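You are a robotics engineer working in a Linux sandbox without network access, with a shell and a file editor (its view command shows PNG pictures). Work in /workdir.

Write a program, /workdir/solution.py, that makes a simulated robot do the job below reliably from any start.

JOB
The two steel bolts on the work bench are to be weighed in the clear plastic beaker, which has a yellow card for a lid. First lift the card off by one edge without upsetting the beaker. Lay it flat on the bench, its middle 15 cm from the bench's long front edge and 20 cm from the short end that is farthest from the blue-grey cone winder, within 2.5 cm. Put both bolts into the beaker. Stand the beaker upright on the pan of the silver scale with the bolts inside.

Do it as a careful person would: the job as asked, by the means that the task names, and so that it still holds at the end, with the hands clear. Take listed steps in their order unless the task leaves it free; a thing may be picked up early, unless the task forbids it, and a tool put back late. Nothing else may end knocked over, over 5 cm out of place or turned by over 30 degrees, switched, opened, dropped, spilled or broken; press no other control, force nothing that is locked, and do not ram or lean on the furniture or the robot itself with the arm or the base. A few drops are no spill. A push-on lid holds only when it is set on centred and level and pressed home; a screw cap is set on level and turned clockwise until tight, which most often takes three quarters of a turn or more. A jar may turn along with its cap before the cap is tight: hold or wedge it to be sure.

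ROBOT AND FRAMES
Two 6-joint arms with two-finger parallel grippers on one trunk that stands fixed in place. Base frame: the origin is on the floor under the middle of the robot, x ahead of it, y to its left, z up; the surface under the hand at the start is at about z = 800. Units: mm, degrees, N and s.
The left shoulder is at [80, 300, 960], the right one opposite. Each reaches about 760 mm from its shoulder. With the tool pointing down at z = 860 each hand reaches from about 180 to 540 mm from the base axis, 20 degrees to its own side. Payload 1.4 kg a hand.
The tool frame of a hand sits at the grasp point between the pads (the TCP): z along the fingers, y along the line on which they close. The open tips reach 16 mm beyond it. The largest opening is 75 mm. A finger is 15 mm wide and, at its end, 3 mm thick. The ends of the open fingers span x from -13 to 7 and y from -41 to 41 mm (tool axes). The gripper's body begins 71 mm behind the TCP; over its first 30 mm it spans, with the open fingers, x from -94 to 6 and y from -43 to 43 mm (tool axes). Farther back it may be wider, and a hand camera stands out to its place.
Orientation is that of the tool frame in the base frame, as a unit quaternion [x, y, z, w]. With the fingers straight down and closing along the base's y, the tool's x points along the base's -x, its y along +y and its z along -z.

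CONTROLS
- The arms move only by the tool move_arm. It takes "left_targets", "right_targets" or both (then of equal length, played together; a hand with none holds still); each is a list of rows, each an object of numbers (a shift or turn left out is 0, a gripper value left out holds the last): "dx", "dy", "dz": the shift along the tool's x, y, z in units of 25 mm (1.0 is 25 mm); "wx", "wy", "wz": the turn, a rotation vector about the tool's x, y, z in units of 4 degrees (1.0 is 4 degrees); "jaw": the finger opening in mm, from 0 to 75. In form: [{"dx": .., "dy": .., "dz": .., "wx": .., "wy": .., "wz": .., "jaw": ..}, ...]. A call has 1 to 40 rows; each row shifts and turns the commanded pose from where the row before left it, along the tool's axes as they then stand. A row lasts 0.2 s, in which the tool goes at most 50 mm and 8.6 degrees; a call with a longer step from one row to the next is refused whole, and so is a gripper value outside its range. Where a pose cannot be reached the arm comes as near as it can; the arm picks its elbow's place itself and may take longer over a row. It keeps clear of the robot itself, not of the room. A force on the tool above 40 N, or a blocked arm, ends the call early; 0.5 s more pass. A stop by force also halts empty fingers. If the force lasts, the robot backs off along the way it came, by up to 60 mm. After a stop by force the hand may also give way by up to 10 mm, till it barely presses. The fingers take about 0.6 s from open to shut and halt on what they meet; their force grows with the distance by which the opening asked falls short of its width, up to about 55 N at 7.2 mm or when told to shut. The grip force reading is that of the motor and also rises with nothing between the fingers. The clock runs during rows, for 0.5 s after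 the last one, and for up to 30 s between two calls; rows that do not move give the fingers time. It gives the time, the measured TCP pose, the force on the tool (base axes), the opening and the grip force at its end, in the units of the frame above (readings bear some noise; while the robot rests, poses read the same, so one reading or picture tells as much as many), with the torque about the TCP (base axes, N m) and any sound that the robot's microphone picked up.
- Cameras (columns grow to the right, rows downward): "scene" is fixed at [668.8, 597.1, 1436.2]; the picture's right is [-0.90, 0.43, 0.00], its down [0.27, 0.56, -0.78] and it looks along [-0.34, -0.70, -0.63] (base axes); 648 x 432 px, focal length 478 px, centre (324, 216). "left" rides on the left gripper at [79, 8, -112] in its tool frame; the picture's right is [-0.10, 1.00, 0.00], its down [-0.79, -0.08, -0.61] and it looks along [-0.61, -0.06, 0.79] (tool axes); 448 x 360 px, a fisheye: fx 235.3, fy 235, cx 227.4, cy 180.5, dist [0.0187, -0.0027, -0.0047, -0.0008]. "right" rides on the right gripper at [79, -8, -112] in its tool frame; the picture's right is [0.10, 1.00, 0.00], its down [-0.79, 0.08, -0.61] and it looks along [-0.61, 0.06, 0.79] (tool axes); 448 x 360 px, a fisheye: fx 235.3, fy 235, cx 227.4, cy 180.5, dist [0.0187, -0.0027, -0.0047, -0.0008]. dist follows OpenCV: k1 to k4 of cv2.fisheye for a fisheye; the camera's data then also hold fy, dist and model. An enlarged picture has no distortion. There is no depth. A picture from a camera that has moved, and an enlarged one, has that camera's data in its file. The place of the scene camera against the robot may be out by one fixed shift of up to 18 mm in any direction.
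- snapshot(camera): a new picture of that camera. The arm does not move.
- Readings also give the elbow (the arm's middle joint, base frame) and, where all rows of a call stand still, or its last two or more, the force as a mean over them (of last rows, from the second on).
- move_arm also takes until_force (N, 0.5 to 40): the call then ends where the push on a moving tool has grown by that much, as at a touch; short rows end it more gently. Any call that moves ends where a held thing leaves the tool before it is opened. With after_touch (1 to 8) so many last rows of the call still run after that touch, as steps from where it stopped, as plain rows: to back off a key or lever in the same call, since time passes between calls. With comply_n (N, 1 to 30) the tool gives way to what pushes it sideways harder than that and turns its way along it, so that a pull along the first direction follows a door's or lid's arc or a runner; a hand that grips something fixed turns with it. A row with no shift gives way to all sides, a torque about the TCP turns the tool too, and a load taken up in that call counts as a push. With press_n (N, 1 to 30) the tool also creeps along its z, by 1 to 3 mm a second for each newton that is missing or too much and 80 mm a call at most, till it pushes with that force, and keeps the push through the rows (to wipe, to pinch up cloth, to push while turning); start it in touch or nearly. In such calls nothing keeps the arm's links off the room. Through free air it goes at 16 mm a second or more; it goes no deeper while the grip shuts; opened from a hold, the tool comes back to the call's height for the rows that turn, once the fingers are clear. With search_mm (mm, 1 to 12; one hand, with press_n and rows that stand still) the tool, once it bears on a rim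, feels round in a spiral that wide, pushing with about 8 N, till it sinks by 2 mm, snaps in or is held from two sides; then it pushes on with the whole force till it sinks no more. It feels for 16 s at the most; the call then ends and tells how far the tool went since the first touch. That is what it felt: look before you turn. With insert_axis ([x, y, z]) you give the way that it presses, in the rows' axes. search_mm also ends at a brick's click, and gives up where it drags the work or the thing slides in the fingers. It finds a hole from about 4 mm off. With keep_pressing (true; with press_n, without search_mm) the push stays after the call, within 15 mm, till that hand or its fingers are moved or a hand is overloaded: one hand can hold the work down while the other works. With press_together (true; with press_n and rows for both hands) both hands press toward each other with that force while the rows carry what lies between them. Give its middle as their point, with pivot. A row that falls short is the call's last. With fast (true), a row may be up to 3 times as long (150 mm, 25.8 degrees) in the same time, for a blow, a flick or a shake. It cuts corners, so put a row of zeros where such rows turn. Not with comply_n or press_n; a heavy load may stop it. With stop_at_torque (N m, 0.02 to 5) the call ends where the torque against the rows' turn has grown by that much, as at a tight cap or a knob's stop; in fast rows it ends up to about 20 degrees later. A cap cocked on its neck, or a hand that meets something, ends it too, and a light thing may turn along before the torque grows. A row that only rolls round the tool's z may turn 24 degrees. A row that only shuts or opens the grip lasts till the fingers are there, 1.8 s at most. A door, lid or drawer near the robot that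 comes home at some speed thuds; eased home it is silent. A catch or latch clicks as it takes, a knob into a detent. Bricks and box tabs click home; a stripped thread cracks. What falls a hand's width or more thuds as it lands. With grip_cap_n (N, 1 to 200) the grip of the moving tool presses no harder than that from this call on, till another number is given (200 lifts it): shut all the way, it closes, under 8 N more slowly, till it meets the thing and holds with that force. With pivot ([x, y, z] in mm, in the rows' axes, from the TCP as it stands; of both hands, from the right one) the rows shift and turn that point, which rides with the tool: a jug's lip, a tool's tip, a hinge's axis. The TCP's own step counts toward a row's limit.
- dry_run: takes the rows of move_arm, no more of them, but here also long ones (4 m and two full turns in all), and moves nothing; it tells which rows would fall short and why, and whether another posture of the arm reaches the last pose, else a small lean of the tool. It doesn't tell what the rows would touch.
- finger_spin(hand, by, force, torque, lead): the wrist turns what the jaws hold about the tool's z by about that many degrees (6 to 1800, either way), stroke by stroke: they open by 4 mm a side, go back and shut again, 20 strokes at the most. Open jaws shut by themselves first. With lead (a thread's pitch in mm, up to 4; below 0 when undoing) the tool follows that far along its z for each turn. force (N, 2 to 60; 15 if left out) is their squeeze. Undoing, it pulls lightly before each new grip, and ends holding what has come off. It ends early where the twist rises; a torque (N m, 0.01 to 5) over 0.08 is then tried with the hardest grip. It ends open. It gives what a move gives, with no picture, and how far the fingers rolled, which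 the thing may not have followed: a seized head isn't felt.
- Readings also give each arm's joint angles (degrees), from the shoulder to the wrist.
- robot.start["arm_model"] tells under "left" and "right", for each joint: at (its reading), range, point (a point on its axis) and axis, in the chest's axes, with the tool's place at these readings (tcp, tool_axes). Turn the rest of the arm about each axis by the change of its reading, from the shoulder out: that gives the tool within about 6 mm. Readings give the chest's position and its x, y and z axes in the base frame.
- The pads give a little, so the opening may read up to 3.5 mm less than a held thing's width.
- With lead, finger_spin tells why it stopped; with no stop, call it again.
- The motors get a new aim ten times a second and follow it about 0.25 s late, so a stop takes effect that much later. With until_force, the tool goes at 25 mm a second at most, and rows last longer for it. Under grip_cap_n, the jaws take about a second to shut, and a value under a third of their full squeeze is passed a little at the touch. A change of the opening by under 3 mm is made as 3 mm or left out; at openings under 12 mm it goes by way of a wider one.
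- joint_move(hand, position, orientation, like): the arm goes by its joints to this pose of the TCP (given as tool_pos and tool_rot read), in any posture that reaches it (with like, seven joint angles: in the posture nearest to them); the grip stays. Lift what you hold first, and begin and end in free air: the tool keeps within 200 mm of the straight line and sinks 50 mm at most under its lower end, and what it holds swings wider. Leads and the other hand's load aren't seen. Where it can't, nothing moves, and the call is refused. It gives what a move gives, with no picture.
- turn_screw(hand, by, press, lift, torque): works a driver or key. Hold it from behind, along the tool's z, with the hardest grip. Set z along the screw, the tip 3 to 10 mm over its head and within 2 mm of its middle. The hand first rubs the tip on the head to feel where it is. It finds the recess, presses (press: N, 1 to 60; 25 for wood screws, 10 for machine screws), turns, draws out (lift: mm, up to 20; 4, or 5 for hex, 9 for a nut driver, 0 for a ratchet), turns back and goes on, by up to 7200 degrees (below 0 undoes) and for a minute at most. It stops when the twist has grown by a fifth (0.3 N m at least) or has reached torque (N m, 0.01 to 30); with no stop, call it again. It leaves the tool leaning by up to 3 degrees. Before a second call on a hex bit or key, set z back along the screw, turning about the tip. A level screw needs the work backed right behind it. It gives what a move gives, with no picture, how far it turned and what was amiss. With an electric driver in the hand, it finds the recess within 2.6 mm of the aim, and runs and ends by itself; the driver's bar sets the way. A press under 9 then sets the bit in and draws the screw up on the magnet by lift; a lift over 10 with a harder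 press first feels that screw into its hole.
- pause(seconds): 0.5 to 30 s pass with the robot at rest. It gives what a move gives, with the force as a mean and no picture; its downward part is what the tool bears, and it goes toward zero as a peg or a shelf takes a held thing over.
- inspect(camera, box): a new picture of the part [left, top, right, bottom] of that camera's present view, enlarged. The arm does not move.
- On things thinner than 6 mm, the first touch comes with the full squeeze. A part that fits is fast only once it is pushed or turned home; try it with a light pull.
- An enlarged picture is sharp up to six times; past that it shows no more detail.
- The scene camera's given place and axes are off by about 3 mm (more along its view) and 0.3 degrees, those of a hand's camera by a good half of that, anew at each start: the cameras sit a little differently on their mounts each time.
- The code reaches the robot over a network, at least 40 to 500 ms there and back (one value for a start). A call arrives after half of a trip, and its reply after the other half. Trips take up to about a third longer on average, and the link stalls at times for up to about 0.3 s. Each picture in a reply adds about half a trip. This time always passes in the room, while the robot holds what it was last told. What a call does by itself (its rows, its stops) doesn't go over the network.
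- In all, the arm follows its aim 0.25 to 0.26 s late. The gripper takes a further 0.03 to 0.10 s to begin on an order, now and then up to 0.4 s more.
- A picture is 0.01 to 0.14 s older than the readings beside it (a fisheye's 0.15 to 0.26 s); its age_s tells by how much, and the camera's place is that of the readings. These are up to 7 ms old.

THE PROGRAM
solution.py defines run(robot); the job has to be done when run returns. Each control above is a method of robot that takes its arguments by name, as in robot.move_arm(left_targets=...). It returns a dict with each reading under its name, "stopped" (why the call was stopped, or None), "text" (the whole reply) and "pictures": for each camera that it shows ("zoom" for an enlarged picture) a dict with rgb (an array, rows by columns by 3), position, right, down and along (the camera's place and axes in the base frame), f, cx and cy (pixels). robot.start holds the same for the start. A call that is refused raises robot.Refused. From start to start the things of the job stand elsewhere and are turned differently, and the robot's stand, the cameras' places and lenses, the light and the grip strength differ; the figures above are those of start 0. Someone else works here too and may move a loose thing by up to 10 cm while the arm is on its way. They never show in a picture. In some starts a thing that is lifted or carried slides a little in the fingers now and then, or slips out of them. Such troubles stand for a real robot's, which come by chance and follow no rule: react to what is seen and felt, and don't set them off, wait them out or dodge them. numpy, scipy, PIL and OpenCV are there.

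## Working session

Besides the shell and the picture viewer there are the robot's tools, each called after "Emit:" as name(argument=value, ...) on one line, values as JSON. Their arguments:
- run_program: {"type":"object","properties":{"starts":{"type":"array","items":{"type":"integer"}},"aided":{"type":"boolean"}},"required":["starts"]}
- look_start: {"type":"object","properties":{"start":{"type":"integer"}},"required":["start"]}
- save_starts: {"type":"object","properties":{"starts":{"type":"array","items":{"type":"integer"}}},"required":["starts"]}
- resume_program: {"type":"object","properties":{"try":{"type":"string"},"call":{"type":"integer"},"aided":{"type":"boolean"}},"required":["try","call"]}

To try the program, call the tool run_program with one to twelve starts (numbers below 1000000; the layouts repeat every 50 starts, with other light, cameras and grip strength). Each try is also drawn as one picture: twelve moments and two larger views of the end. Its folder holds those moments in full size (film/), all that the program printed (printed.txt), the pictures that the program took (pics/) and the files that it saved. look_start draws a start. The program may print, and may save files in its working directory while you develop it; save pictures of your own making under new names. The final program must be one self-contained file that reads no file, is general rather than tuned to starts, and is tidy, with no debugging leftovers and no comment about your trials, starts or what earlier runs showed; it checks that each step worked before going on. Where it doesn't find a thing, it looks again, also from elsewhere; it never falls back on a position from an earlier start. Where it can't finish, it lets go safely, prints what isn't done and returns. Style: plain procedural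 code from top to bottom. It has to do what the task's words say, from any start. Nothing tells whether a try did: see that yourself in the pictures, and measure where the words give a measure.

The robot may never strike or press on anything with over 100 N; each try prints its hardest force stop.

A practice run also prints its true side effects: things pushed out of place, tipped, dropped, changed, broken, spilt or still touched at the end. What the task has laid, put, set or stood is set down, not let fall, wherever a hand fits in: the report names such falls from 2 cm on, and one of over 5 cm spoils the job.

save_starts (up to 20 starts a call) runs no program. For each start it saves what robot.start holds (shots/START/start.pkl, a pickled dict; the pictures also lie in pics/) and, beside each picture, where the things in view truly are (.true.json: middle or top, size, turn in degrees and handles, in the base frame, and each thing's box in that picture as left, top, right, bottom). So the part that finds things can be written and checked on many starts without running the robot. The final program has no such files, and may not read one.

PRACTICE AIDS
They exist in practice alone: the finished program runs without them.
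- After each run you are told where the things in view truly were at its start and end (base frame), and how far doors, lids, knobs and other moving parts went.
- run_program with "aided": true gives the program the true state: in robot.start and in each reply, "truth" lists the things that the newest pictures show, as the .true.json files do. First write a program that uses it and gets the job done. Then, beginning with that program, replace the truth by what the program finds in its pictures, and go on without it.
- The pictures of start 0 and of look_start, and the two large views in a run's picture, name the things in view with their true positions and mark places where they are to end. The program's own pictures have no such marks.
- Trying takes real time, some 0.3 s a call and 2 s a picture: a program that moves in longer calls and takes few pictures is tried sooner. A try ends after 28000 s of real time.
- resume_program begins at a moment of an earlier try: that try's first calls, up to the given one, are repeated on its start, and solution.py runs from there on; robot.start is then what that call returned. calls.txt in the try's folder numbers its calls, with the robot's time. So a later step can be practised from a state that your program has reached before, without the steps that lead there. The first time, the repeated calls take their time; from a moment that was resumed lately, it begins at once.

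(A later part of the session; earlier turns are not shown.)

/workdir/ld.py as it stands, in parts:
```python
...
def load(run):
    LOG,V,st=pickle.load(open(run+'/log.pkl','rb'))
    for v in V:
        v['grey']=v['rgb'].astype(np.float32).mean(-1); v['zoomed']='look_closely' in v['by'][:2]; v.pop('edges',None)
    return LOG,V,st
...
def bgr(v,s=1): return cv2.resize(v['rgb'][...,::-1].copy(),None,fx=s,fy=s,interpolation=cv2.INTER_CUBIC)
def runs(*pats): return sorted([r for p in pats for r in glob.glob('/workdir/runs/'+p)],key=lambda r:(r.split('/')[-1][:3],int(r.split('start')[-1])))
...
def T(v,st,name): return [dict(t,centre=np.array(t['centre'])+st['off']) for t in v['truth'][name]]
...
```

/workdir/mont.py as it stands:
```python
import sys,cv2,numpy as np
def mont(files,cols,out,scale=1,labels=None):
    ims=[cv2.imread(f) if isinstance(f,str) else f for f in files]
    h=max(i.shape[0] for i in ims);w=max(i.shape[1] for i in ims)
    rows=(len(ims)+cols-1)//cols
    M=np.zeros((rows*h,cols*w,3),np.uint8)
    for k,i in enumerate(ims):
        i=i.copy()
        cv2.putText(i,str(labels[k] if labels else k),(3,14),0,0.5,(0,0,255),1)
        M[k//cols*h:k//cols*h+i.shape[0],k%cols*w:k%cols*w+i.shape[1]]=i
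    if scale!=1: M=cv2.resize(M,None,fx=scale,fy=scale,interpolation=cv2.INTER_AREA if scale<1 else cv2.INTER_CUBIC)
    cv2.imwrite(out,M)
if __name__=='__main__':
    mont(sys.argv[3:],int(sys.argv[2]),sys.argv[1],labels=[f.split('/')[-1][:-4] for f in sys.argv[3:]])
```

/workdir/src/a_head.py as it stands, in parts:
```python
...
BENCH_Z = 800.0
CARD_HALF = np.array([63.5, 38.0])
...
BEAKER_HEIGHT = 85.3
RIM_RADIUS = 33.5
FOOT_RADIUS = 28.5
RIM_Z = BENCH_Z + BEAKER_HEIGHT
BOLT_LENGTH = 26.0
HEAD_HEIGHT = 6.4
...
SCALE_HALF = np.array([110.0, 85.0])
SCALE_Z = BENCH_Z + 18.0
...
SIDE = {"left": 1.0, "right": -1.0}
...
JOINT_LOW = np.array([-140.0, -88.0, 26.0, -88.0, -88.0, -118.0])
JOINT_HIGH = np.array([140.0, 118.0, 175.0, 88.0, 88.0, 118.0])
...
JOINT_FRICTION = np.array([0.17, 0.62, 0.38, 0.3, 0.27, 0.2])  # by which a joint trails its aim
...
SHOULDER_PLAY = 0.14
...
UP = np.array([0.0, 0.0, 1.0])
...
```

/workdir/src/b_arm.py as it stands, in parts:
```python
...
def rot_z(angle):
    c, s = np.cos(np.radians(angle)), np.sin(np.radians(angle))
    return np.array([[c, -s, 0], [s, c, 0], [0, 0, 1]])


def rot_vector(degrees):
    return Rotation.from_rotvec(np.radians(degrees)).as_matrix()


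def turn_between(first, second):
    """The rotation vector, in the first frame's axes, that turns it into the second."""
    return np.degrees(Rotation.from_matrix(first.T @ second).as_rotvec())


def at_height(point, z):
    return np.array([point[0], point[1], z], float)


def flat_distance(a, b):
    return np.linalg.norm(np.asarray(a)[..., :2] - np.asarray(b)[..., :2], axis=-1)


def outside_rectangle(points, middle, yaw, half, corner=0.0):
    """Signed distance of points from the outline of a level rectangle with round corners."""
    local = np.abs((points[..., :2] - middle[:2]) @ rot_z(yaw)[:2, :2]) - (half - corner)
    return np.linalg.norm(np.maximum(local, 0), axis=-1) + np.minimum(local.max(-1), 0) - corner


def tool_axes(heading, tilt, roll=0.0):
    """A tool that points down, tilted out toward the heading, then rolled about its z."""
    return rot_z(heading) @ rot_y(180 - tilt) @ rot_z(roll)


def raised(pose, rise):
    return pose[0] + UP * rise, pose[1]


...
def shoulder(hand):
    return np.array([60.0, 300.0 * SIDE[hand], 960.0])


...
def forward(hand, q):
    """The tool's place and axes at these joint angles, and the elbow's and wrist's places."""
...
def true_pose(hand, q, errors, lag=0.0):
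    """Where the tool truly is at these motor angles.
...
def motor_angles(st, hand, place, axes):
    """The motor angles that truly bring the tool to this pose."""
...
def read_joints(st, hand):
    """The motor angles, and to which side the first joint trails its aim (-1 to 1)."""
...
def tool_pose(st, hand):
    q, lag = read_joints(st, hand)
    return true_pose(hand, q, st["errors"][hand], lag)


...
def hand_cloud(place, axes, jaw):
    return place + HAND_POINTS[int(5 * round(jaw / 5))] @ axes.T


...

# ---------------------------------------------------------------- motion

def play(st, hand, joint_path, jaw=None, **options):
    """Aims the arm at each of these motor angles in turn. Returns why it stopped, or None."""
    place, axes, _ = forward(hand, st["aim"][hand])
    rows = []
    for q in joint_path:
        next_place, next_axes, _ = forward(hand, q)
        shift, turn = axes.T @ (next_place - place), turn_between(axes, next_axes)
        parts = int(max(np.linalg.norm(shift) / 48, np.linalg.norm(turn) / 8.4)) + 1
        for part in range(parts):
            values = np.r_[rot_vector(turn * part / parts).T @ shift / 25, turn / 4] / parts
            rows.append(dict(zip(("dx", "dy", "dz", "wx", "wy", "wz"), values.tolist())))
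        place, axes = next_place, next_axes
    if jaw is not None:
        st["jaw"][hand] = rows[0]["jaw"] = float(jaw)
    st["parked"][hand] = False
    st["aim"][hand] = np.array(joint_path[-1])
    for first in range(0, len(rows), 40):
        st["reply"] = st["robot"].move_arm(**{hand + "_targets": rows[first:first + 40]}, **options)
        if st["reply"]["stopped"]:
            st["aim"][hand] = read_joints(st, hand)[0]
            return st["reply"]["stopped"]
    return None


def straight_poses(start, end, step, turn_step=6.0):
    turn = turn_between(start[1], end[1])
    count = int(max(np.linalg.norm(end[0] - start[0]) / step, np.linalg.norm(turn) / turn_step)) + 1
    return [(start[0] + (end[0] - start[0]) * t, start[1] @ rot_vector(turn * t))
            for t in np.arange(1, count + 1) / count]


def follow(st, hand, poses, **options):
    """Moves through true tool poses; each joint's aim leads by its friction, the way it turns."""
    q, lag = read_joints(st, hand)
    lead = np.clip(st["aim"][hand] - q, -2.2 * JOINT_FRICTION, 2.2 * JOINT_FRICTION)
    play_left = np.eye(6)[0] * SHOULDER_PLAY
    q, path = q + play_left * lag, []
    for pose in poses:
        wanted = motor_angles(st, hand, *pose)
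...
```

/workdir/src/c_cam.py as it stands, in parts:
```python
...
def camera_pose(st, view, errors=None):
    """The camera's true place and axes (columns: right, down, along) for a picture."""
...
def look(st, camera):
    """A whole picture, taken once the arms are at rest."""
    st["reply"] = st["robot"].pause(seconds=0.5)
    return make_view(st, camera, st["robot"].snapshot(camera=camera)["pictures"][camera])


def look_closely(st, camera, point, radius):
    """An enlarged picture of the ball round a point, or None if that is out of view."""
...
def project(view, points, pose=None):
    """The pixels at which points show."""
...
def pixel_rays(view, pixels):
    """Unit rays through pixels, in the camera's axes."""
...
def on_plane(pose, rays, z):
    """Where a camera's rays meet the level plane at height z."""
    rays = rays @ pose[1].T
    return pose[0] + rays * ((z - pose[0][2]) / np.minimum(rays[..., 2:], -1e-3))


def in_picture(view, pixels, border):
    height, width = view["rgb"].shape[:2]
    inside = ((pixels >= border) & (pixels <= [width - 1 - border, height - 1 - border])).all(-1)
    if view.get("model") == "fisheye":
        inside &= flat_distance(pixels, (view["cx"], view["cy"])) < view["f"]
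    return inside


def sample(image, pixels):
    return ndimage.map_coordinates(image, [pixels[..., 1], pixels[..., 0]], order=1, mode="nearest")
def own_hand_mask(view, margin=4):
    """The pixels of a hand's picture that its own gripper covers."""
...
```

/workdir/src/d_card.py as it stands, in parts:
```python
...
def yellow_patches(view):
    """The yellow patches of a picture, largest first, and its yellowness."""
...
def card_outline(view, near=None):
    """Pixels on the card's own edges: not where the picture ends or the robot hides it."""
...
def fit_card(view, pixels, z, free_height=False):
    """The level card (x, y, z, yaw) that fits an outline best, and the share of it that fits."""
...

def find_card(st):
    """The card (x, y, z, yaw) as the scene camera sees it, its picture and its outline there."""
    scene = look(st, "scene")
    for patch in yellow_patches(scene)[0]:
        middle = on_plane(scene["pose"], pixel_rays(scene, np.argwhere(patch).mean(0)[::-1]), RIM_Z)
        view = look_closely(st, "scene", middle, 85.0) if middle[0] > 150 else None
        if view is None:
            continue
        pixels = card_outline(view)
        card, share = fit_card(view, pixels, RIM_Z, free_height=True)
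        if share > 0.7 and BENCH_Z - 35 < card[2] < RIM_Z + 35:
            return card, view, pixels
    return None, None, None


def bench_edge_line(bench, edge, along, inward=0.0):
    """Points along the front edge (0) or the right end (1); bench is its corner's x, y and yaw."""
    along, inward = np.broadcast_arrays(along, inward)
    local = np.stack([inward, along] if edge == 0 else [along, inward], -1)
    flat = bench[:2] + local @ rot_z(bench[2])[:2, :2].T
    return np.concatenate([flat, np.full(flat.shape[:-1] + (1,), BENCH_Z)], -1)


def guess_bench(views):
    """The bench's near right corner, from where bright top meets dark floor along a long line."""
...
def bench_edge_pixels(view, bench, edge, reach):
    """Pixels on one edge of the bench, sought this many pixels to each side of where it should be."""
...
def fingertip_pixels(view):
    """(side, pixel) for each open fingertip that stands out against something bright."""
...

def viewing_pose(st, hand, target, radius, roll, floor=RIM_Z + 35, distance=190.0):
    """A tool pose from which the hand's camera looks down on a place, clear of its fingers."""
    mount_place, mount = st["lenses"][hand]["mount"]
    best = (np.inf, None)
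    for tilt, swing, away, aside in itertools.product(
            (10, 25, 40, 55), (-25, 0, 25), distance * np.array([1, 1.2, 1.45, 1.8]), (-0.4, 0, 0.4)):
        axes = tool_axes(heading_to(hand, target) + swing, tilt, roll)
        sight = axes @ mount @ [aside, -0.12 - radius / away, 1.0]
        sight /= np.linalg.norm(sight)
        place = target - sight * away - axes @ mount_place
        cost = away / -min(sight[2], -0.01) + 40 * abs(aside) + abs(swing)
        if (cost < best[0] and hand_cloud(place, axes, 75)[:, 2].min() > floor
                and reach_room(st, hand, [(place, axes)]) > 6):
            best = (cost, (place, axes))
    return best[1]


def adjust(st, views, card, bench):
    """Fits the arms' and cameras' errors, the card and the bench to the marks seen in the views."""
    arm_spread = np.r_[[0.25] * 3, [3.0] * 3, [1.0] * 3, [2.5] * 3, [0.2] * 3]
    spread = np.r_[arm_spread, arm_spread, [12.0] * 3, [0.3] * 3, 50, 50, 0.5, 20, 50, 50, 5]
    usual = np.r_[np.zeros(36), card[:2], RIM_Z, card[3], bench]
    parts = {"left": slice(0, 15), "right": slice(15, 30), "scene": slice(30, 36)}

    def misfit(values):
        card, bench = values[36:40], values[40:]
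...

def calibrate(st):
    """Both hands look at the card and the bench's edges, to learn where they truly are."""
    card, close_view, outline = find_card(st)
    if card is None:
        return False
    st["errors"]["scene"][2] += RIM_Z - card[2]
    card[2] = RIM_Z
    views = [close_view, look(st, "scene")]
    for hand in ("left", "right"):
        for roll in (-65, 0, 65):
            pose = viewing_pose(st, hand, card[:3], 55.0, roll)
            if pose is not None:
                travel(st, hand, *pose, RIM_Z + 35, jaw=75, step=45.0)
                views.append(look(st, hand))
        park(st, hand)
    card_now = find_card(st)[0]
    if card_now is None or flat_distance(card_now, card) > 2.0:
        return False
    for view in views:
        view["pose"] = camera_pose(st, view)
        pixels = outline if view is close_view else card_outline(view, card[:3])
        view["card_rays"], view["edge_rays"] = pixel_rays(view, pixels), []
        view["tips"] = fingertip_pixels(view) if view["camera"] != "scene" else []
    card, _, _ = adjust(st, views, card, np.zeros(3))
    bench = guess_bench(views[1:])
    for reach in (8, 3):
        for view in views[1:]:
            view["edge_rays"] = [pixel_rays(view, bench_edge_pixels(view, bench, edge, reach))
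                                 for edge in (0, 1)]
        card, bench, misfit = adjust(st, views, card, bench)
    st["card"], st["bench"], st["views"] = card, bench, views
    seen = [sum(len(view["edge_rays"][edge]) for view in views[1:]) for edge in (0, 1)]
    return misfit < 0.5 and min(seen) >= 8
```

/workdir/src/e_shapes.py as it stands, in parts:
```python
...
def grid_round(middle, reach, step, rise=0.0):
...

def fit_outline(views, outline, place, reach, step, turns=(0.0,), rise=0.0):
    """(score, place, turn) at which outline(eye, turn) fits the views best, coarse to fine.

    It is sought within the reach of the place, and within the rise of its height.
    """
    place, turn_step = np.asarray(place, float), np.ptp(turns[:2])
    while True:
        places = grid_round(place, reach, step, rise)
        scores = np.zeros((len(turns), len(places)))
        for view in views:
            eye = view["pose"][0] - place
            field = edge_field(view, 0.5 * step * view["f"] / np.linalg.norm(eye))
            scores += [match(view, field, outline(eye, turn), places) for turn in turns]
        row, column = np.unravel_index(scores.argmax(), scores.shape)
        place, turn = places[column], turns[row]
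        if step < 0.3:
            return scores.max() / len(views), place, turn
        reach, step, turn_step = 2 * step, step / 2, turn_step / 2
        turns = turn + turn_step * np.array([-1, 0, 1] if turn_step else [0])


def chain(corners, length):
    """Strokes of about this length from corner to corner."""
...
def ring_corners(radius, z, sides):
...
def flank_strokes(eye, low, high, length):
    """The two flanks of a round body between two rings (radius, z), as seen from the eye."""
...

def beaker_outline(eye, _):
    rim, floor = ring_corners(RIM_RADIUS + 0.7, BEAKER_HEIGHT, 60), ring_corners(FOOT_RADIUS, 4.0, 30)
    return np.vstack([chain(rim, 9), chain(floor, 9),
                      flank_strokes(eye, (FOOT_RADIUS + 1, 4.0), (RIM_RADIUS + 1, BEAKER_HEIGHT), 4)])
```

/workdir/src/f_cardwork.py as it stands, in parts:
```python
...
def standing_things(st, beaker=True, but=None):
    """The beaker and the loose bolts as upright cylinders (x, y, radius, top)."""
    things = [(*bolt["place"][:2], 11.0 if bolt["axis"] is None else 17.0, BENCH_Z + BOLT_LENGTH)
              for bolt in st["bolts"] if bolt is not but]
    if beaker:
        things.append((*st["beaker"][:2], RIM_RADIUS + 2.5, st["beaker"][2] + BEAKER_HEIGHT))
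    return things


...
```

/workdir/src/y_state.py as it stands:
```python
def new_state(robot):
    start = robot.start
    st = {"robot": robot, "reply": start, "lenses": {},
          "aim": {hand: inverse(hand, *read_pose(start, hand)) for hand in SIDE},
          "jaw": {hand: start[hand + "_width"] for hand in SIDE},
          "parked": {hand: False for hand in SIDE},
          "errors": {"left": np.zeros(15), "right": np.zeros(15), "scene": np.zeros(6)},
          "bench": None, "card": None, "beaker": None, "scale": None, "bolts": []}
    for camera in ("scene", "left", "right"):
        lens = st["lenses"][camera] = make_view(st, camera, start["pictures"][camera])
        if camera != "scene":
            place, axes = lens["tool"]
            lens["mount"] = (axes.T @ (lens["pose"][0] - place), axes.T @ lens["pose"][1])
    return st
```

View /workdir/v/a.png

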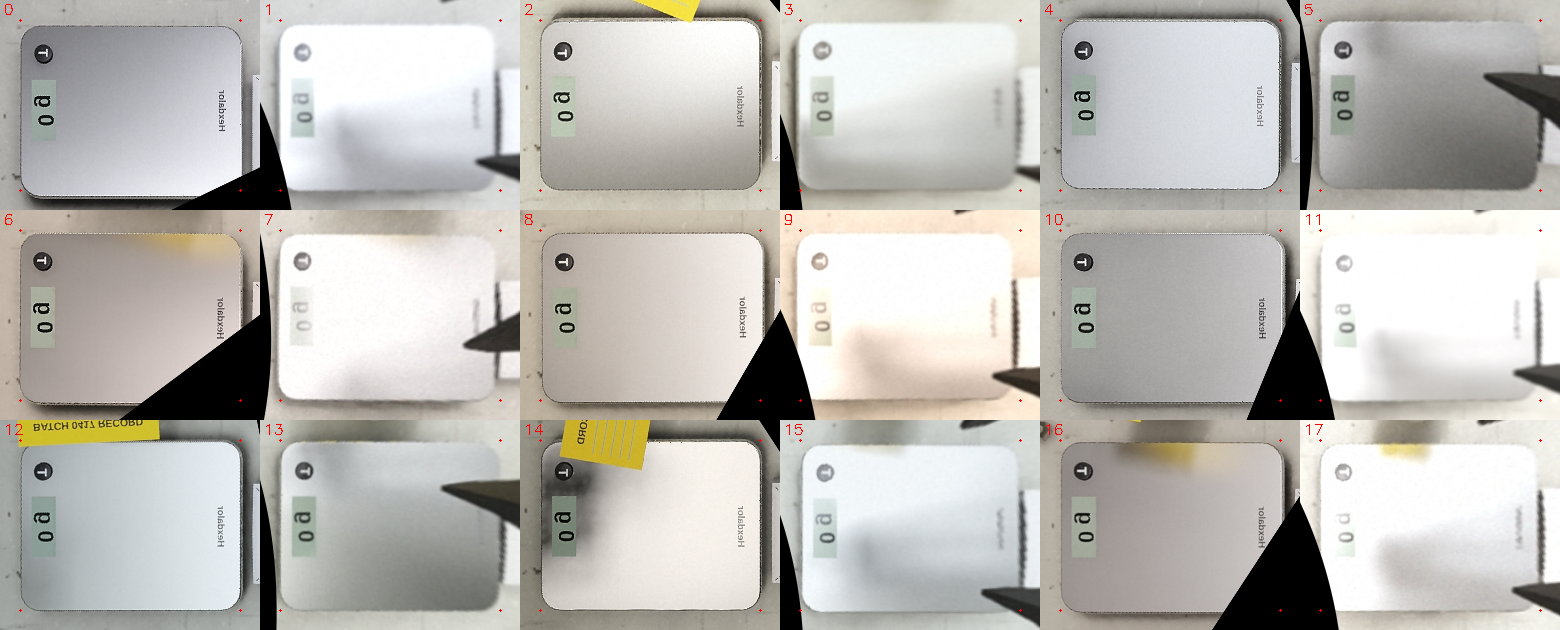

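```bash
cd /workdir; python3 - <<'EOF'
s=open('src/e_shapes.py').read()
s=s[:s.index("def beaker_outline(")]+'''def beaker_outline(eye, _):
    rim, floor = ring_corners(RIM_RADIUS, BEAKER_HEIGHT, 60), ring_corners(FOOT_RADIUS, 2.0, 30)
    return np.vstack([chain(rim, 9), chain(floor, 9),
                      flank_strokes(eye, (FOOT_RADIUS + 0.7, 4.0), (RIM_RADIUS + 0.3, BEAKER_HEIGHT), 4)])


def scale_outline(_, turn):
    """The scale's top with its display and its button; the pan lies toward the turn."""
    corner = ring_corners(20.0, 0.0, 12)[:4] + np.r_[SCALE_HALF - 20, 0]
    half = np.vstack([corner, corner[::-1] * [-1, 1, 1]])
    edge = np.vstack([half, half * [-1, -1, 1], half[:1]])
    display = np.array([[-99, -30, 0], [-75, -30, 0], [-75, 30, 0], [-99, 30, 0], [-99, -30, 0]], float)
    button = chain(ring_corners(9.5, 1.5, 8) + [-86, -55, 0], 20)
    return np.vstack([chain(edge, 20), chain(display, 20), button, button]) @ rot_z(turn).T


'''
s=s.replace('''def fit_outline(views, outline, place, reach, step, turns=(0.0,), rise=0.0):
    """(score, place, turn) at which outline(eye, turn) fits the views best, coarse to fine.

    It is sought within the reach of the place, and within the rise of its height.
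    """
    place, turn_step = np.asarray(place, float), np.ptp(turns[:2])
    while True:
        places = grid_round(place, reach, step, rise)
''','''def fit_outline(views, outline, places, step, turns=(0.0,)):
    """(score, place, turn) at which outline(eye, turn) fits the views best, coarse to fine.

    It starts from a grid of places with this step; the height is free if theirs differ.
    """
    place, turn_step, rise = places.mean(0), np.ptp(turns[:2]), np.ptp(places[:, 2])
    while True:
''').replace('''        reach, step, turn_step = 2 * step, step / 2, turn_step / 2
''','''        places, step, turn_step = grid_round(place, 2 * step, step / 2, rise), step / 2, turn_step / 2
''')
open('src/e_shapes.py','w').write(s)
s=open('src/a_head.py').read()
s=s.replace("RIM_RADIUS = 33.5","RIM_RADIUS = 34.3"); open('src/a_head.py','w').write(s)
s=open('src/f_cardwork.py').read()
s=s.replace("RIM_RADIUS + 2.5","RIM_RADIUS + 1.5"); open('src/f_cardwork.py','w').write(s)
EOF
cat > src/f_afind.py <<'EOF'
# ---------------------------------------------------------------- finding the things

def bench_places(st, step, z=BENCH_Z):
    """A grid over the part of the bench that the hands can reach."""
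    along, inward = np.meshgrid(np.arange(0.0, 1200.0, step), np.arange(0.0, 450.0, step))
    places = bench_edge_line(st["bench"], 0, along, inward).reshape(-1, 3) + UP * (z - BENCH_Z)
    return places[np.minimum(*(flat_distance(places, shoulder(hand)) for hand in SIDE)) < 690]


def behind_things(st, view, places):
    """Which of these places show on or just beside the card, the beaker or the scale."""
    def at_level(z):
        return places + (view["pose"][0] - places) * (z - places[:, 2:]) / (view["pose"][0][2] - places[:, 2:])

    card, beaker, scale = st["card"], st["beaker"], st["scale"]
    behind = outside_rectangle(at_level(card[2]), card, card[3], CARD_HALF) < 12
    behind |= outside_rectangle(at_level(SCALE_Z), scale, scale[2], SCALE_HALF, 20.0) < 14
    for rise in np.linspace(0, BEAKER_HEIGHT, 5):
        behind |= flat_distance(at_level(beaker[2] + rise), beaker) < RIM_RADIUS + 8
    return behind


def bolt_candidates(st, view, count):
    """The places on the bench that look most like a small thing with edges all round."""
    places = bench_places(st, 3.0, BENCH_Z + 10)
    pixels = project(view, places)
    shade = cv2.GaussianBlur(np.log(view["grey"] + 60), (0, 0), 0.6)
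    dx, dy = cv2.Sobel(shade, -1, 1, 0), cv2.Sobel(shade, -1, 0, 1)
    spread = 2.5 if view["camera"] == "scene" else 5.0
    xx, xy, yy = (sample(cv2.GaussianBlur(product, (0, 0), spread), pixels)
                  for product in (dx * dx, dx * dy, dy * dy))
    scores = (xx + yy) / 2 - np.hypot((xx - yy) / 2, xy) - 0.02 * (xx + yy)
    bright = sample(cv2.blur(view["grey"], (15, 15)), pixels) / np.percentile(view["grey"], 90)
    scores *= np.where(behind_things(st, view, places) | (bright < 0.5), 0.02, 1.0)
    scores *= in_picture(view, pixels, 8) & (sample(own_hand_mask(view, 12).astype(np.uint8), pixels) == 0)
    found = []
    while len(found) < count and scores.max() > 0:
        found.append(at_height(places[scores.argmax()], BENCH_Z))
        scores[flat_distance(places, found[-1]) < 24] = 0
    return found


EOF
cat > s2.py <<'EOF'
from ld import *
for run in runs('009_*','010_start[15]','012_*'):
    LOG,V,st=load(run)
    C=[v for v in V if v['by'][:2]==['look','calibrate']]
    c=T(C[-1],st,'bench scale')[0]['centre']; o=run[-7:]; t=time.time()
    for views in (C[:1],C[:4]):
        s,p,y=fit_outline(views,scale_outline,bench_places(st,9.,818),9.,np.arange(0,360,10.)); o+=' | %.2f %s %.0f'%(s,(p-c)[:2],y)
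    o+=' %.1fs'%(time.time()-t); st['scale']=np.r_[c[:2],0]
    F=[v for v in V if v['camera']=='scene' and v['by'][:2]==['look','run']]
    for v in [C[0],F[1]]+C[1:]:
        k=T(v,st,'batch record card')[0]; st['card']=np.r_[k['centre'],k['yaw']]; st['beaker']=T(v,st,'measuring beaker')[0]['centre']-UP*43
        cand=np.array(bolt_candidates(st,v,9)); o+=' '
        for b in T(v,st,'steel bolt'):
            d=flat_distance(cand,b['centre']); o+=str(d.argmin()) if d.min()<14 else '-'
    print(o)
EOF
python3 s2.py
```

```text
_start0 | 0.79 [0.2 4.6] 0 | 0.30 [-0.4  4.3] 0 18.6s 21 20 1- -8 -4 -0 -0 --
_start2 | 0.84 [-1.4  0.1] 0 | 0.28 [10.4  1.3] 179 13.7s 32 42 -- -- 0- -1 -5 --
_start1 | 0.79 [-0.8 -1.6] 0 | 0.30 [-0.5 -1.9] 0 15.1s 37 47 -- -- 21 1- -- --
_start5 | 0.64 [-1.2  4.7] 1 | 0.39 [-0.9  1.1] 0 14.6s 32 32 -- 42 0- -- -- --
_start3 | 0.64 [0.9 0.2] -1 | 0.33 [ 0.9 -0. ] -0 15.6s 30 30 -1 -- 0- 7- -0 3-
_start4 | 0.66 [-0.1  1.5] -0 | 0.23 [-109.  -461.8] 92 15.8s 42 42 14 -- 58 0- 01 --
_start6 | 0.82 [-1.5  1.6] 0 | 0.56 [-1.2  1.6] 1 14.2s 43 43 -- 2- 02 -- -- 3-
_start7 | 0.79 [ 0.7 -0.7] -1 | 0.43 [0.7 0.1] -0 16.6s 4- 46 -- 2- -0 -- -- --
_start8 | 0.74 [0.2 2.6] 1 | 0.45 [0.5 1.5] 0 16.6s 32 23 -0 -- 13 -0 -- --
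_start9 | 0.78 [-1.5  0.5] 0 | 0.34 [-1.3  0.2] 0 17.2s 24 23 -0 0- -- -- -- --
start10 | 0.65 [-1.4  1.9] 1 | 0.32 [-2.2  0.7] 0 20.9s 04 01 -- 83 21 24 -- -1
start11 | 0.83 [-0.4  2.9] 0 | 0.27 [-0.4  2.6] 0 19.7s 24 14 -- -- -1 -- -- --
```

```bash
cd /workdir; cat > s3.py <<'EOF'
from ld import *
ims=[]
for run in runs('010_start1','012_start7'):
    LOG,V,st=load(run)
    C=[v for v in V if v['by'][:2]==['look','calibrate']]
    for v in C[:6]:
        k=T(v,st,'batch record card')[0]; st['card']=np.r_[k['centre'],k['yaw']]; st['beaker']=T(v,st,'measuring beaker')[0]['centre']-UP*43
        im=bgr(v)
        for n,p in enumerate(bolt_candidates(st,v,9)):
            u=project(v,p+UP*10).astype(int).tolist(); cv2.circle(im,u,9,(0,0,255)); cv2.putText(im,str(n),(u[0]+9,u[1]),0,.5,(255,0,0),2)
        ims.append(im if v['camera']!='scene' else cv2.resize(im,(540,360)))
mont(ims[:3]+ims[6:9],3,'v/a.png')
EOF
python3 s3.py
```

```text
(no output)
```

View /workdir/v/a.png

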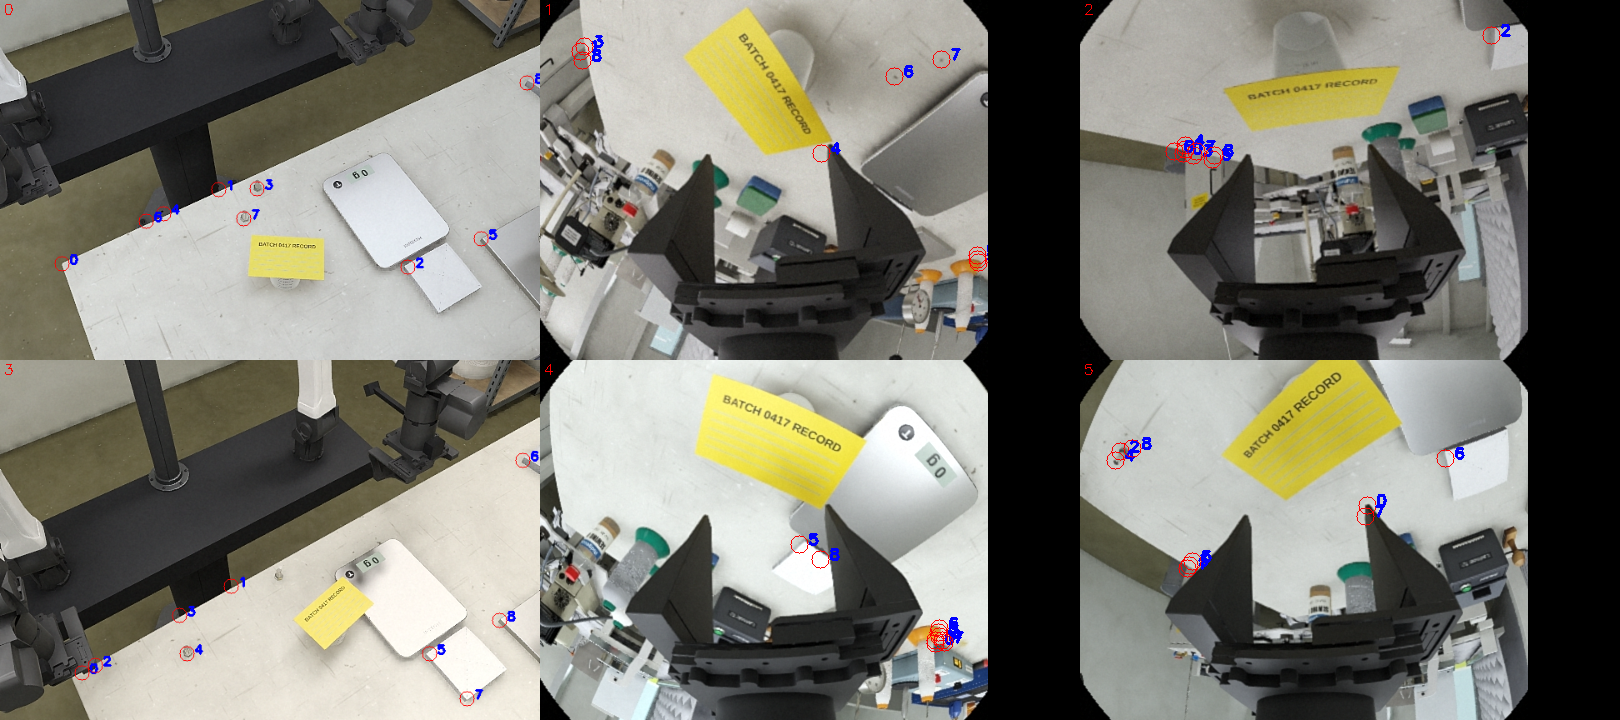

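```bash
cd /workdir; python3 - <<'EOF'
s=open('src/f_afind.py').read()
s=s[:s.index("def bolt_candidates(")]+'''def bolt_candidates(st, view, count):
    """The places on the bench that look most like a small thing with edges all round."""
    places = bench_places(st, 3.0, BENCH_Z + 10)
    if view["camera"] != "scene":
        places = places[np.linalg.norm(places - view["pose"][0], axis=1) < 380]
    pixels = project(view, places)
    shade = cv2.GaussianBlur(np.log(view["grey"] + 60), (0, 0), 0.6)
    dx, dy = cv2.Sobel(shade, -1, 1, 0), cv2.Sobel(shade, -1, 0, 1)
    power = dx * dx + dy * dy + SAT ** 2
    spread = 2.5 if view["camera"] == "scene" else 5.0
    xx, xy, yy = (sample(cv2.GaussianBlur(product / power, (0, 0), spread), pixels)
                  for product in (dx * dx, dx * dy, dy * dy))
    scores = xx + yy - np.hypot(xx - yy, 2 * xy)
    bright = sample(cv2.blur(view["grey"], (15, 15)), pixels) / np.percentile(view["grey"], 90)
    scores *= np.where(behind_things(st, view, places) | (bright < 0.55), 0.2, 1.0)
    scores *= in_picture(view, pixels, 8) & (sample(own_hand_mask(view, 14).astype(np.uint8), pixels) == 0)
    found = []
    while len(found) < count and scores.any():
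        found.append(at_height(places[scores.argmax()], BENCH_Z))
        scores[flat_distance(places, found[-1]) < 24] = 0
    return found


'''
open('src/f_afind.py','w').write(s)
EOF
cat > s2.py <<'EOF'
from ld import *
for run in runs('009_*','010_start[15]','012_*'):
    LOG,V,st=load(run); o=run[-7:]
    C=[v for v in V if v['by'][:2]==['look','calibrate']]
    F=[v for v in V if v['camera']=='scene' and v['by'][:2]==['look','run']]
    for SAT in (0.15,0.4,-0.3):
      o+=' |'
      for v in [C[0],F[1]]+C[1:]:
        k=T(v,st,'batch record card')[0]; st['card']=np.r_[k['centre'],k['yaw']]; st['beaker']=T(v,st,'measuring beaker')[0]['centre']-UP*43
        cand=np.array(bolt_candidates(st,v,9 if SAT>0 else 12)); o+=' '
        if SAT<0:
            f=[fit_outline([v],standing_bolt,grid_round(c,10,2),2,(0.,30.)) for c in cand]; cand=np.array([x[1] for x in sorted(f,key=lambda x:-x[0])])[:9]
        for b in T(v,st,'steel bolt'):
            u=project(v,b['centre']); vis=in_picture(v,u,8) and not behind_things(st,v,b['centre'][None])[0] and (v['camera']=='scene' or np.linalg.norm(b['centre']-v['pose'][0])<370 and not own_hand_mask(v,14)[int(u[1]),int(u[0])])
            d=flat_distance(cand,b['centre']); o+=str(d.argmin()) if d.min()<14 else 'X' if vis else '.'
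    print(o)
EOF
python3 s2.py
```

```text
Traceback (most recent call last):
  File "/workdir/s2.py", line 10, in <module>
    cand=np.array(bolt_candidates(st,v,9 if SAT>0 else 12)); o+=' '
                  ~~~~~~~~~~~~~~~^^^^^^^^^^^^^^^^^^^^^^^^^
  File "<string>", line 31, in bolt_candidates
NameError: name 'SAT' is not defined
```

```bash
cd /workdir; sed -i 's/^    for SAT in (0.15,0.4,-0.3):/    for SAT in (0.15,0.4,-0.3):\n      import ld; ld.SAT=SAT/' s2.py; python3 s2.py
```

```text
_start0 | 10 01 02 .0 .0 .0 .0 .. | 01 01 04 .0 .0 .0 .0 .. | 20 10 03 .8 .0 .0 .0 ..
_start2 | 10 10 .. .. 0. .0 .0 .. | 10 10 .. .. 0. .0 .0 .. | 21 21 .. .. 0. .1 .0 ..
_start1 | 30 10 .. .. 01 02 .. .. | 20 20 .. .. 10 02 .. .. | 01 01 .. .. 13 01 .. ..
_start5 | 10 10 .. 01 0. .. .. .. | 10 10 .. 01 0. .. .. .. | 20 20 .. 20 1. .. .. ..
_start3 | 10 10 20 .. 0. 01 10 0. | 10 10 20 .. 0. 01 10 0. | 02 02 20 .. 0. 10 10 1.
_start4 | 10 10 10 .. 01 0. 01 .. | 10 10 01 .. 01 0. 01 .. | 01 02 01 .. 10 0. 02 ..
_start6 | 10 01 .. 0. 10 .. .. 1. | 10 10 .. 0. 10 .. .. 1. | 01 01 .. 1. 31 .. .. 4.
_start7 | 01 01 .. 0. .0 .0 .. .. | 01 01 .. 0. .0 .0 .. .. | 02 01 .. 0. .0 .0 .. ..
_start8 | 01 01 .0 .. 01 .0 .1 .. | 10 01 .0 .. 01 .0 .1 .. | 10 10 .1 .. 20 .1 .5 ..
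_start9 | 10 10 .0 0. .. .. .. .. | 10 10 .0 0. .. .. .. .. | 21 10 .0 0. .. .. .. ..
start10 | 01 01 .. 10 01 01 .. .0 | 01 01 .. 10 01 01 .. .0 | 12 30 .. 10 12 12 .. .0
start11 | 01 01 .. .. .0 .. .. .. | 01 01 .. .. .0 .. .. .. | 12 02 .. .. .0 .. .. ..
```

```bash
cd /workdir; python3 - <<'EOF'
import re
s=open('src/b_arm.py').read()
s=s[:s.index("# ---------------------------------------------------------------- motion")]+'''# ---------------------------------------------------------------- motion

class Interrupted(Exception):
    """A step cannot go on: a move ended early, or a check did not hold."""


def play(st, hand, joint_path, jaw=None, **options):
    """Aims the arm at each of these motor angles in turn."""
    place, axes, _ = forward(hand, st["aim"][hand])
    rows = []
    for q in joint_path:
        next_place, next_axes, _ = forward(hand, q)
        shift, turn = axes.T @ (next_place - place), turn_between(axes, next_axes)
        parts = int(max(np.linalg.norm(shift) / 48, np.linalg.norm(turn) / 8.4)) + 1
        for part in range(parts):
            values = np.r_[rot_vector(turn * part / parts).T @ shift / 25, turn / 4] / parts
            rows.append(dict(zip(("dx", "dy", "dz", "wx", "wy", "wz"), values.tolist())))
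        place, axes = next_place, next_axes
    if jaw is not None:
        st["jaw"][hand] = rows[0]["jaw"] = float(jaw)
    st["parked"][hand] = False
    for first in range(0, len(rows), 40):
        reply = st["robot"].move_arm(**{hand + "_targets": rows[first:first + 40]}, **options)
        st["reply"] = reply
        if reply["stopped"] or "out of reach" in reply["text"]:
            st["aim"][hand] = read_joints(st, hand)[0]
            raise Interrupted(reply["stopped"] or "a pose was out of reach")
    st["aim"][hand] = np.array(joint_path[-1])


def straight_poses(start, end, step, turn_step=6.0):
    turn = turn_between(start[1], end[1])
    count = int(max(np.linalg.norm(end[0] - start[0]) / step, np.linalg.norm(turn) / turn_step)) + 1
    return [(start[0] + (end[0] - start[0]) * t, start[1] @ rot_vector(turn * t))
            for t in np.arange(1, count + 1) / count]


def follow(st, hand, poses):
    """Moves through true tool poses; each joint's aim leads by its friction, the way it turns."""
    q, lag = read_joints(st, hand)
    lead = np.clip(st["aim"][hand] - q, -2.2 * JOINT_FRICTION, 2.2 * JOINT_FRICTION)
    slack = np.eye(6)[0] * SHOULDER_PLAY
    q, path = q + slack * lag, []
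    for pose in poses:
        wanted = motor_angles(st, hand, *pose)
        lead += (np.sign(wanted - q) * JOINT_FRICTION - lead) * (1 - np.exp(-np.abs(wanted - q) / 0.6))
        path.append(wanted + lead + slack * np.tanh(lead[0] / 0.1))
        q = wanted
    play(st, hand, path)


def settle(st, hand, pose, within):
    """Works off what the joints' friction has left between the tool and a pose."""
    for _ in range(7):
        if np.linalg.norm(tool_pose(st, hand)[0] - pose[0]) < within:
            return
        follow(st, hand, [pose])


def move_line(st, hand, pose, step=15.0, within=np.inf):
    """A straight move, in rows of this step, corrected till the tool is that near."""
    follow(st, hand, straight_poses(tool_pose(st, hand), pose, step))
    settle(st, hand, pose, within)


def travel(st, hand, pose, floor=RIM_Z + 20, jaw=None, step=30.0):
    """A long move by the joints, with the whole hand over the floor height on the way."""
    opening = max(st["jaw"][hand], jaw or 0.0)
    start, end = st["aim"][hand], motor_angles(st, hand, *pose)
    count = int(np.abs(end - start).max() / 2) + 2
    poses = [true_pose(hand, start + (end - start) * t, st["errors"][hand])
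             for t in np.linspace(0, 1, count)]
    lifted = [raised(p, max(0.0, floor - hand_cloud(*p, opening)[:, 2].min())) for p in poses]
    corners = [poses[0]] + lifted + [poses[-1]]
    fine = [p for a, b in zip(corners, corners[1:]) for p in straight_poses(a, b, 5.0, 1.5)]
    path, last = [], poses[0]
    for p in fine[:-1]:
        if np.linalg.norm(p[0] - last[0]) > step - 5 or np.linalg.norm(turn_between(last[1], p[1])) > 6:
            path.append(np.clip(motor_angles(st, hand, *p), JOINT_LOW, JOINT_HIGH))
            last = p
    play(st, hand, path + [end], jaw)


def set_jaw(st, hand, jaw, force=None):
    """Opens or shuts the fingers, waits for them and returns the opening."""
    options = {} if force is None else {"grip_cap_n": force}
    play(st, hand, [st["aim"][hand]] * (8 if force else 3), jaw, **options)
    return st["reply"][hand + "_width"]


def park(st, but=None):
    """Draws the hands up and back, out of the scene camera's and the working hand's way."""
    for hand in SIDE:
        if hand != but and not st["parked"][hand]:
            travel(st, hand, (np.array([265.0, 340.0 * SIDE[hand], 975.0]), tool_axes(0, 0)),
                   RIM_Z + 25, step=45.0)
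            st["parked"][hand] = True


def nearest_hands(place):
    return sorted(SIDE, key=lambda hand: flat_distance(place, shoulder(hand)))


'''
open('src/b_arm.py','w').write(s)

s=open('src/d_card.py').read()
vp=s[s.index("def viewing_pose("):s.index("def adjust(")]
s=s.replace(vp,'')
old=s[s.index("def find_card("):s.index("def bench_edge_line(")]
s=s.replace(old,'''def find_card(st):
    """The card (x, y, z, yaw) with its height left free, a close picture and its outline there."""
    for camera in vantage_points(st, st["card"]):
        whole = look(st, camera)
        for patch in yellow_patches(whole)[0]:
            ray = pixel_rays(whole, np.argwhere(patch).mean(0)[::-1])
            middle = on_plane(whole["pose"], ray, (BENCH_Z + RIM_Z) / 2)
            view = look_closely(st, camera, middle, 100.0) if in_work_area(middle) else None
            if view is None:
                continue
            pixels = card_outline(view)
            card, share = fit_card(view, pixels, RIM_Z, free_height=True)
            if share > 0.7 and BENCH_Z - 35 < card[2] < RIM_Z + 35:
                return card, view, pixels
    raise Interrupted("the card was not found")


''')
old=s[s.index("def calibrate("):]
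s=s.replace(old,'''def calibrate(st):
    """Both hands look at the card and the bench's edges, to learn where they truly are."""
    card, close_view, outline = find_card(st)
    card = fit_card(close_view, outline, RIM_Z)[0] if close_view["camera"] != "scene" else card
    st["errors"]["scene"][2] += RIM_Z - card[2]
    card[2] = RIM_Z
    park(st)
    views = [close_view, look(st, "scene")]
    for hand, roll in itertools.product(SIDE, (-65, 0, 65)):
        pose = viewing_pose(st, hand, card[:3], 55.0, roll)
        if pose is not None:
            park(st, but=hand)
            travel(st, hand, pose, RIM_Z + 35, jaw=75, step=45.0)
            views.append(look(st, hand))
    _, view, pixels = find_card(st)
    if flat_distance(fit_card(view, pixels, RIM_Z)[0], card) > 3.0:
        raise Interrupted("the card was moved")
    for view in views:
        view["pose"] = camera_pose(st, view)
        pixels = outline if view is close_view else card_outline(view, card[:3])
        view["card_rays"], view["edge_rays"] = pixel_rays(view, pixels), []
        view["tips"] = fingertip_pixels(view) if view.get("model") == "fisheye" else []
    card, _, _ = adjust(st, views, card, np.zeros(3))
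    bench = guess_bench(views[1:])
    for reach in (8, 3):
        for view in views[1:]:
            view["edge_rays"] = [pixel_rays(view, bench_edge_pixels(view, bench, edge, reach))
                                 for edge in (0, 1)]
        card, bench, misfit = adjust(st, views, card, bench)
    st["card"], st["bench"], st["beaker"] = card, bench, at_height(card, BENCH_Z)
    seen = [sum(len(view["edge_rays"][edge]) for view in views[1:]) for edge in (0, 1)]
    return misfit < 0.5 and min(seen) >= 8


''')
open('src/d_card.py','w').write(s)

s=open('src/c_cam.py').read()
s=s.rstrip('\n')+'\n\n\n'+vp+'''def vantage_points(st, last_seen=None):
    """Yields the scene camera, then the hands' cameras, each once it has gone to look somewhere.

    The hands look at where the thing was last seen, then along the bench before the robot.
    """
    park(st)
    yield "scene"
    looks = [] if last_seen is None else [(last_seen[:3], hand) for hand in nearest_hands(last_seen)]
    for y, x in itertools.product((-70, -230, 70, 230), (360, 520)):
        looks.append((np.array([x, y, BENCH_Z]), nearest_hands((x, y))[0]))
    for target, hand in looks:
        pose = viewing_pose(st, hand, target, 70.0, 0, distance=210.0)
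        if pose is not None:
            park(st, but=hand)
            travel(st, hand, pose, RIM_Z + 35, step=45.0)
            yield hand


def in_work_area(places):
    return (places[..., 0] > 180) & (np.minimum(*(flat_distance(places, shoulder(hand)) for hand in SIDE)) < 760)


'''
open('src/c_cam.py','w').write(s)

s=open('src/f_afind.py').read()
s=s.replace("SAT ** 2","0.06")
s+='''def find_scale(st):
    """Notes the scale's middle and yaw."""
    for camera in vantage_points(st):
        view = look(st, camera)
        places = bench_places(st, 9.0, SCALE_Z)
        searches = [(places, np.arange(0.0, 360.0, 10.0))]
        if st["scale"] is not None:
            searches.insert(0, (places[flat_distance(places, st["scale"]) < 130],
                                st["scale"][2] + np.arange(-30.0, 31.0, 10.0)))
        for places, turns in searches:
            score, place, yaw = fit_outline([view], scale_outline, places, 9.0, turns)
            if score > 0.45:
                st["scale"] = np.r_[place[:2], yaw]
                return
    raise Interrupted("the scale was not found")


def search_beaker(st, view, middle, reach):
    """(score, place) of the beaker upright near the middle, on the bench or on the scale."""
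    fits = [(0.0, None)]
    for z in (BENCH_Z, SCALE_Z):
        places = grid_round(at_height(middle, z), reach, 3.0)
        beside_scale = outside_rectangle(places, st["scale"], st["scale"][2], SCALE_HALF)
        places = places[beside_scale > 15 if z == BENCH_Z else beside_scale < 0]
        if len(places):
            fits.append(fit_outline([view], beaker_outline, places, 3.0)[:2])
    return max(fits, key=lambda fit: fit[0])


def find_beaker(st):
    """Notes where the beaker stands, upright."""
    for camera in vantage_points(st, st["beaker"] + UP * 40):
        view = look_closely(st, camera, st["beaker"] + UP * 40, 80.0)
        score, place = search_beaker(st, view, st["beaker"], 20.0) if view else (0.0, None)
        if score < 0.45:
            _, place = search_beaker(st, look(st, camera), st["beaker"], 330.0 if camera == "scene" else 150.0)
            view = look_closely(st, camera, place + UP * 40, 80.0)
            score, place = search_beaker(st, view, place, 20.0) if view else (0.0, None)
        if score > 0.45:
            st["beaker"] = place
            return
    raise Interrupted("the beaker was not found upright")


def identify_bolt(st, camera, place):
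    """The loose bolt that a close picture shows near the place, and that picture."""
    view = look_closely(st, camera, at_height(place, BENCH_Z + 12), 36.0)
    if view is None:
        return None, None
    standing = fit_outline([view], standing_bolt, grid_round(place, 18.0, 1.5), 1.5, np.arange(0.0, 60.0, 15.0))
    lying = fit_outline([view], lying_bolt, grid_round(place, 22.0, 2.0), 2.0, np.arange(0.0, 360.0, 15.0))
    score, place, turn = max(standing, lying, key=lambda fit: fit[0])
    if score < 0.46 or flat_distance(place, st["beaker"]) < FOOT_RADIUS + 4:
        return None, view
    return {"place": place, "axis": turn if lying[0] > standing[0] else None}, view


def find_bolts(st):
    """Notes the bolts that are still on the bench."""
    wanted, known, found = BOLT_COUNT - st["bolts_in"], [bolt["place"] for bolt in st["bolts"]], []
    for camera in vantage_points(st, st["beaker"]):
        for place in known + bolt_candidates(st, look(st, camera), 6 if camera == "scene" else 3):
            if len(found) < wanted and all(flat_distance(place, bolt["place"]) > 14 for bolt in found):
                bolt, _ = identify_bolt(st, camera, place)
                if bolt and all(flat_distance(bolt["place"], other["place"]) > 10 for other in found):
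                    found.append(bolt)
        if len(found) == wanted:
            break
    st["bolts"] = found


def across_sight(view, seen, expected):
    """The shift that brings an expected point onto the line of sight through the point as seen.

    A hand's camera tells the direction to a thing much better than its distance.
    """
    sight = (seen - view["pose"][0]) / np.linalg.norm(seen - view["pose"][0])
    return (seen - expected) - sight * ((seen - expected) @ sight)


def sight_beaker(st, hand, expected, height):
    """By how much the hand's camera sees the beaker, at this height on it, off its expected place."""
    view = look_closely(st, hand, expected + UP * 50, 68.0)
    if view is not None:
        score, place, _ = fit_outline([view], beaker_outline, grid_round(expected, 15.0, 1.5, 15.0), 1.5)
        if score > 0.36:
            return across_sight(view, place + UP * height, expected + UP * height)
    raise Interrupted("the beaker was not where it was expected")


'''
open('src/f_afind.py','w').write(s)
s=open('src/a_head.py').read()
s=s.replace("BOLT_LENGTH = 26.0","BOLT_COUNT = 2\nBOLT_LENGTH = 26.0"); open('src/a_head.py','w').write(s)
s=open('src/y_state.py').read()
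s=s.replace('"bolts": []}','"bolts": [],\n          "bolts_in": 0, "card_touched": False, "way_out": None}'); open('src/y_state.py','w').write(s)
EOF
cat > c1.py <<'EOF'
from ld import *
for run in runs('009_*','010_start[15]','012_*'):
    LOG,V,st=load(run); o=run[-7:]
    Z=[v for v in V if v['camera']=='scene' and v['by'][:2]==['look_closely','run']]
    H=[v for v in V if v['camera']=='right' and v['by'][:2]==['look','run']]
    for v,free in ((H[0],0),(H[0],1),(H[6],0),(H[6],1),(Z[4],0),(Z[4],1)):
        k=T(v,st,'batch record card')[0]; z=RIM_Z if k['centre'][2]>850 else 800
        c,sh=fit_card(v,card_outline(v,k['centre']),z if not free else RIM_Z,free)
        o+=' | None' if c is None else ' | %.2f %s %.0f'%(sh,(c[:3]-at_height(k['centre'],z)).round().astype(int),(c[3]-k['yaw']+90)%180-90)
    print(o)
EOF
python3 c1.py
```

```text
_start0 | 0.61 [0 5 0] 0 | 0.77 [ 8 13 -4] -2 | 0.68 [-3  1  0] -0 | 0.69 [-27 -22  60] 90 | 0.44 [ 2 -9  0] -1 | 0.99 [240 756 639] 66Traceback (most recent call last):
  File "/workdir/c1.py", line 6, in <module>
    for v,free in ((H[0],0),(H[0],1),(H[6],0),(H[6],1),(Z[4],0),(Z[4],1)):
                    ~^^^
IndexError: list index out of range
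```

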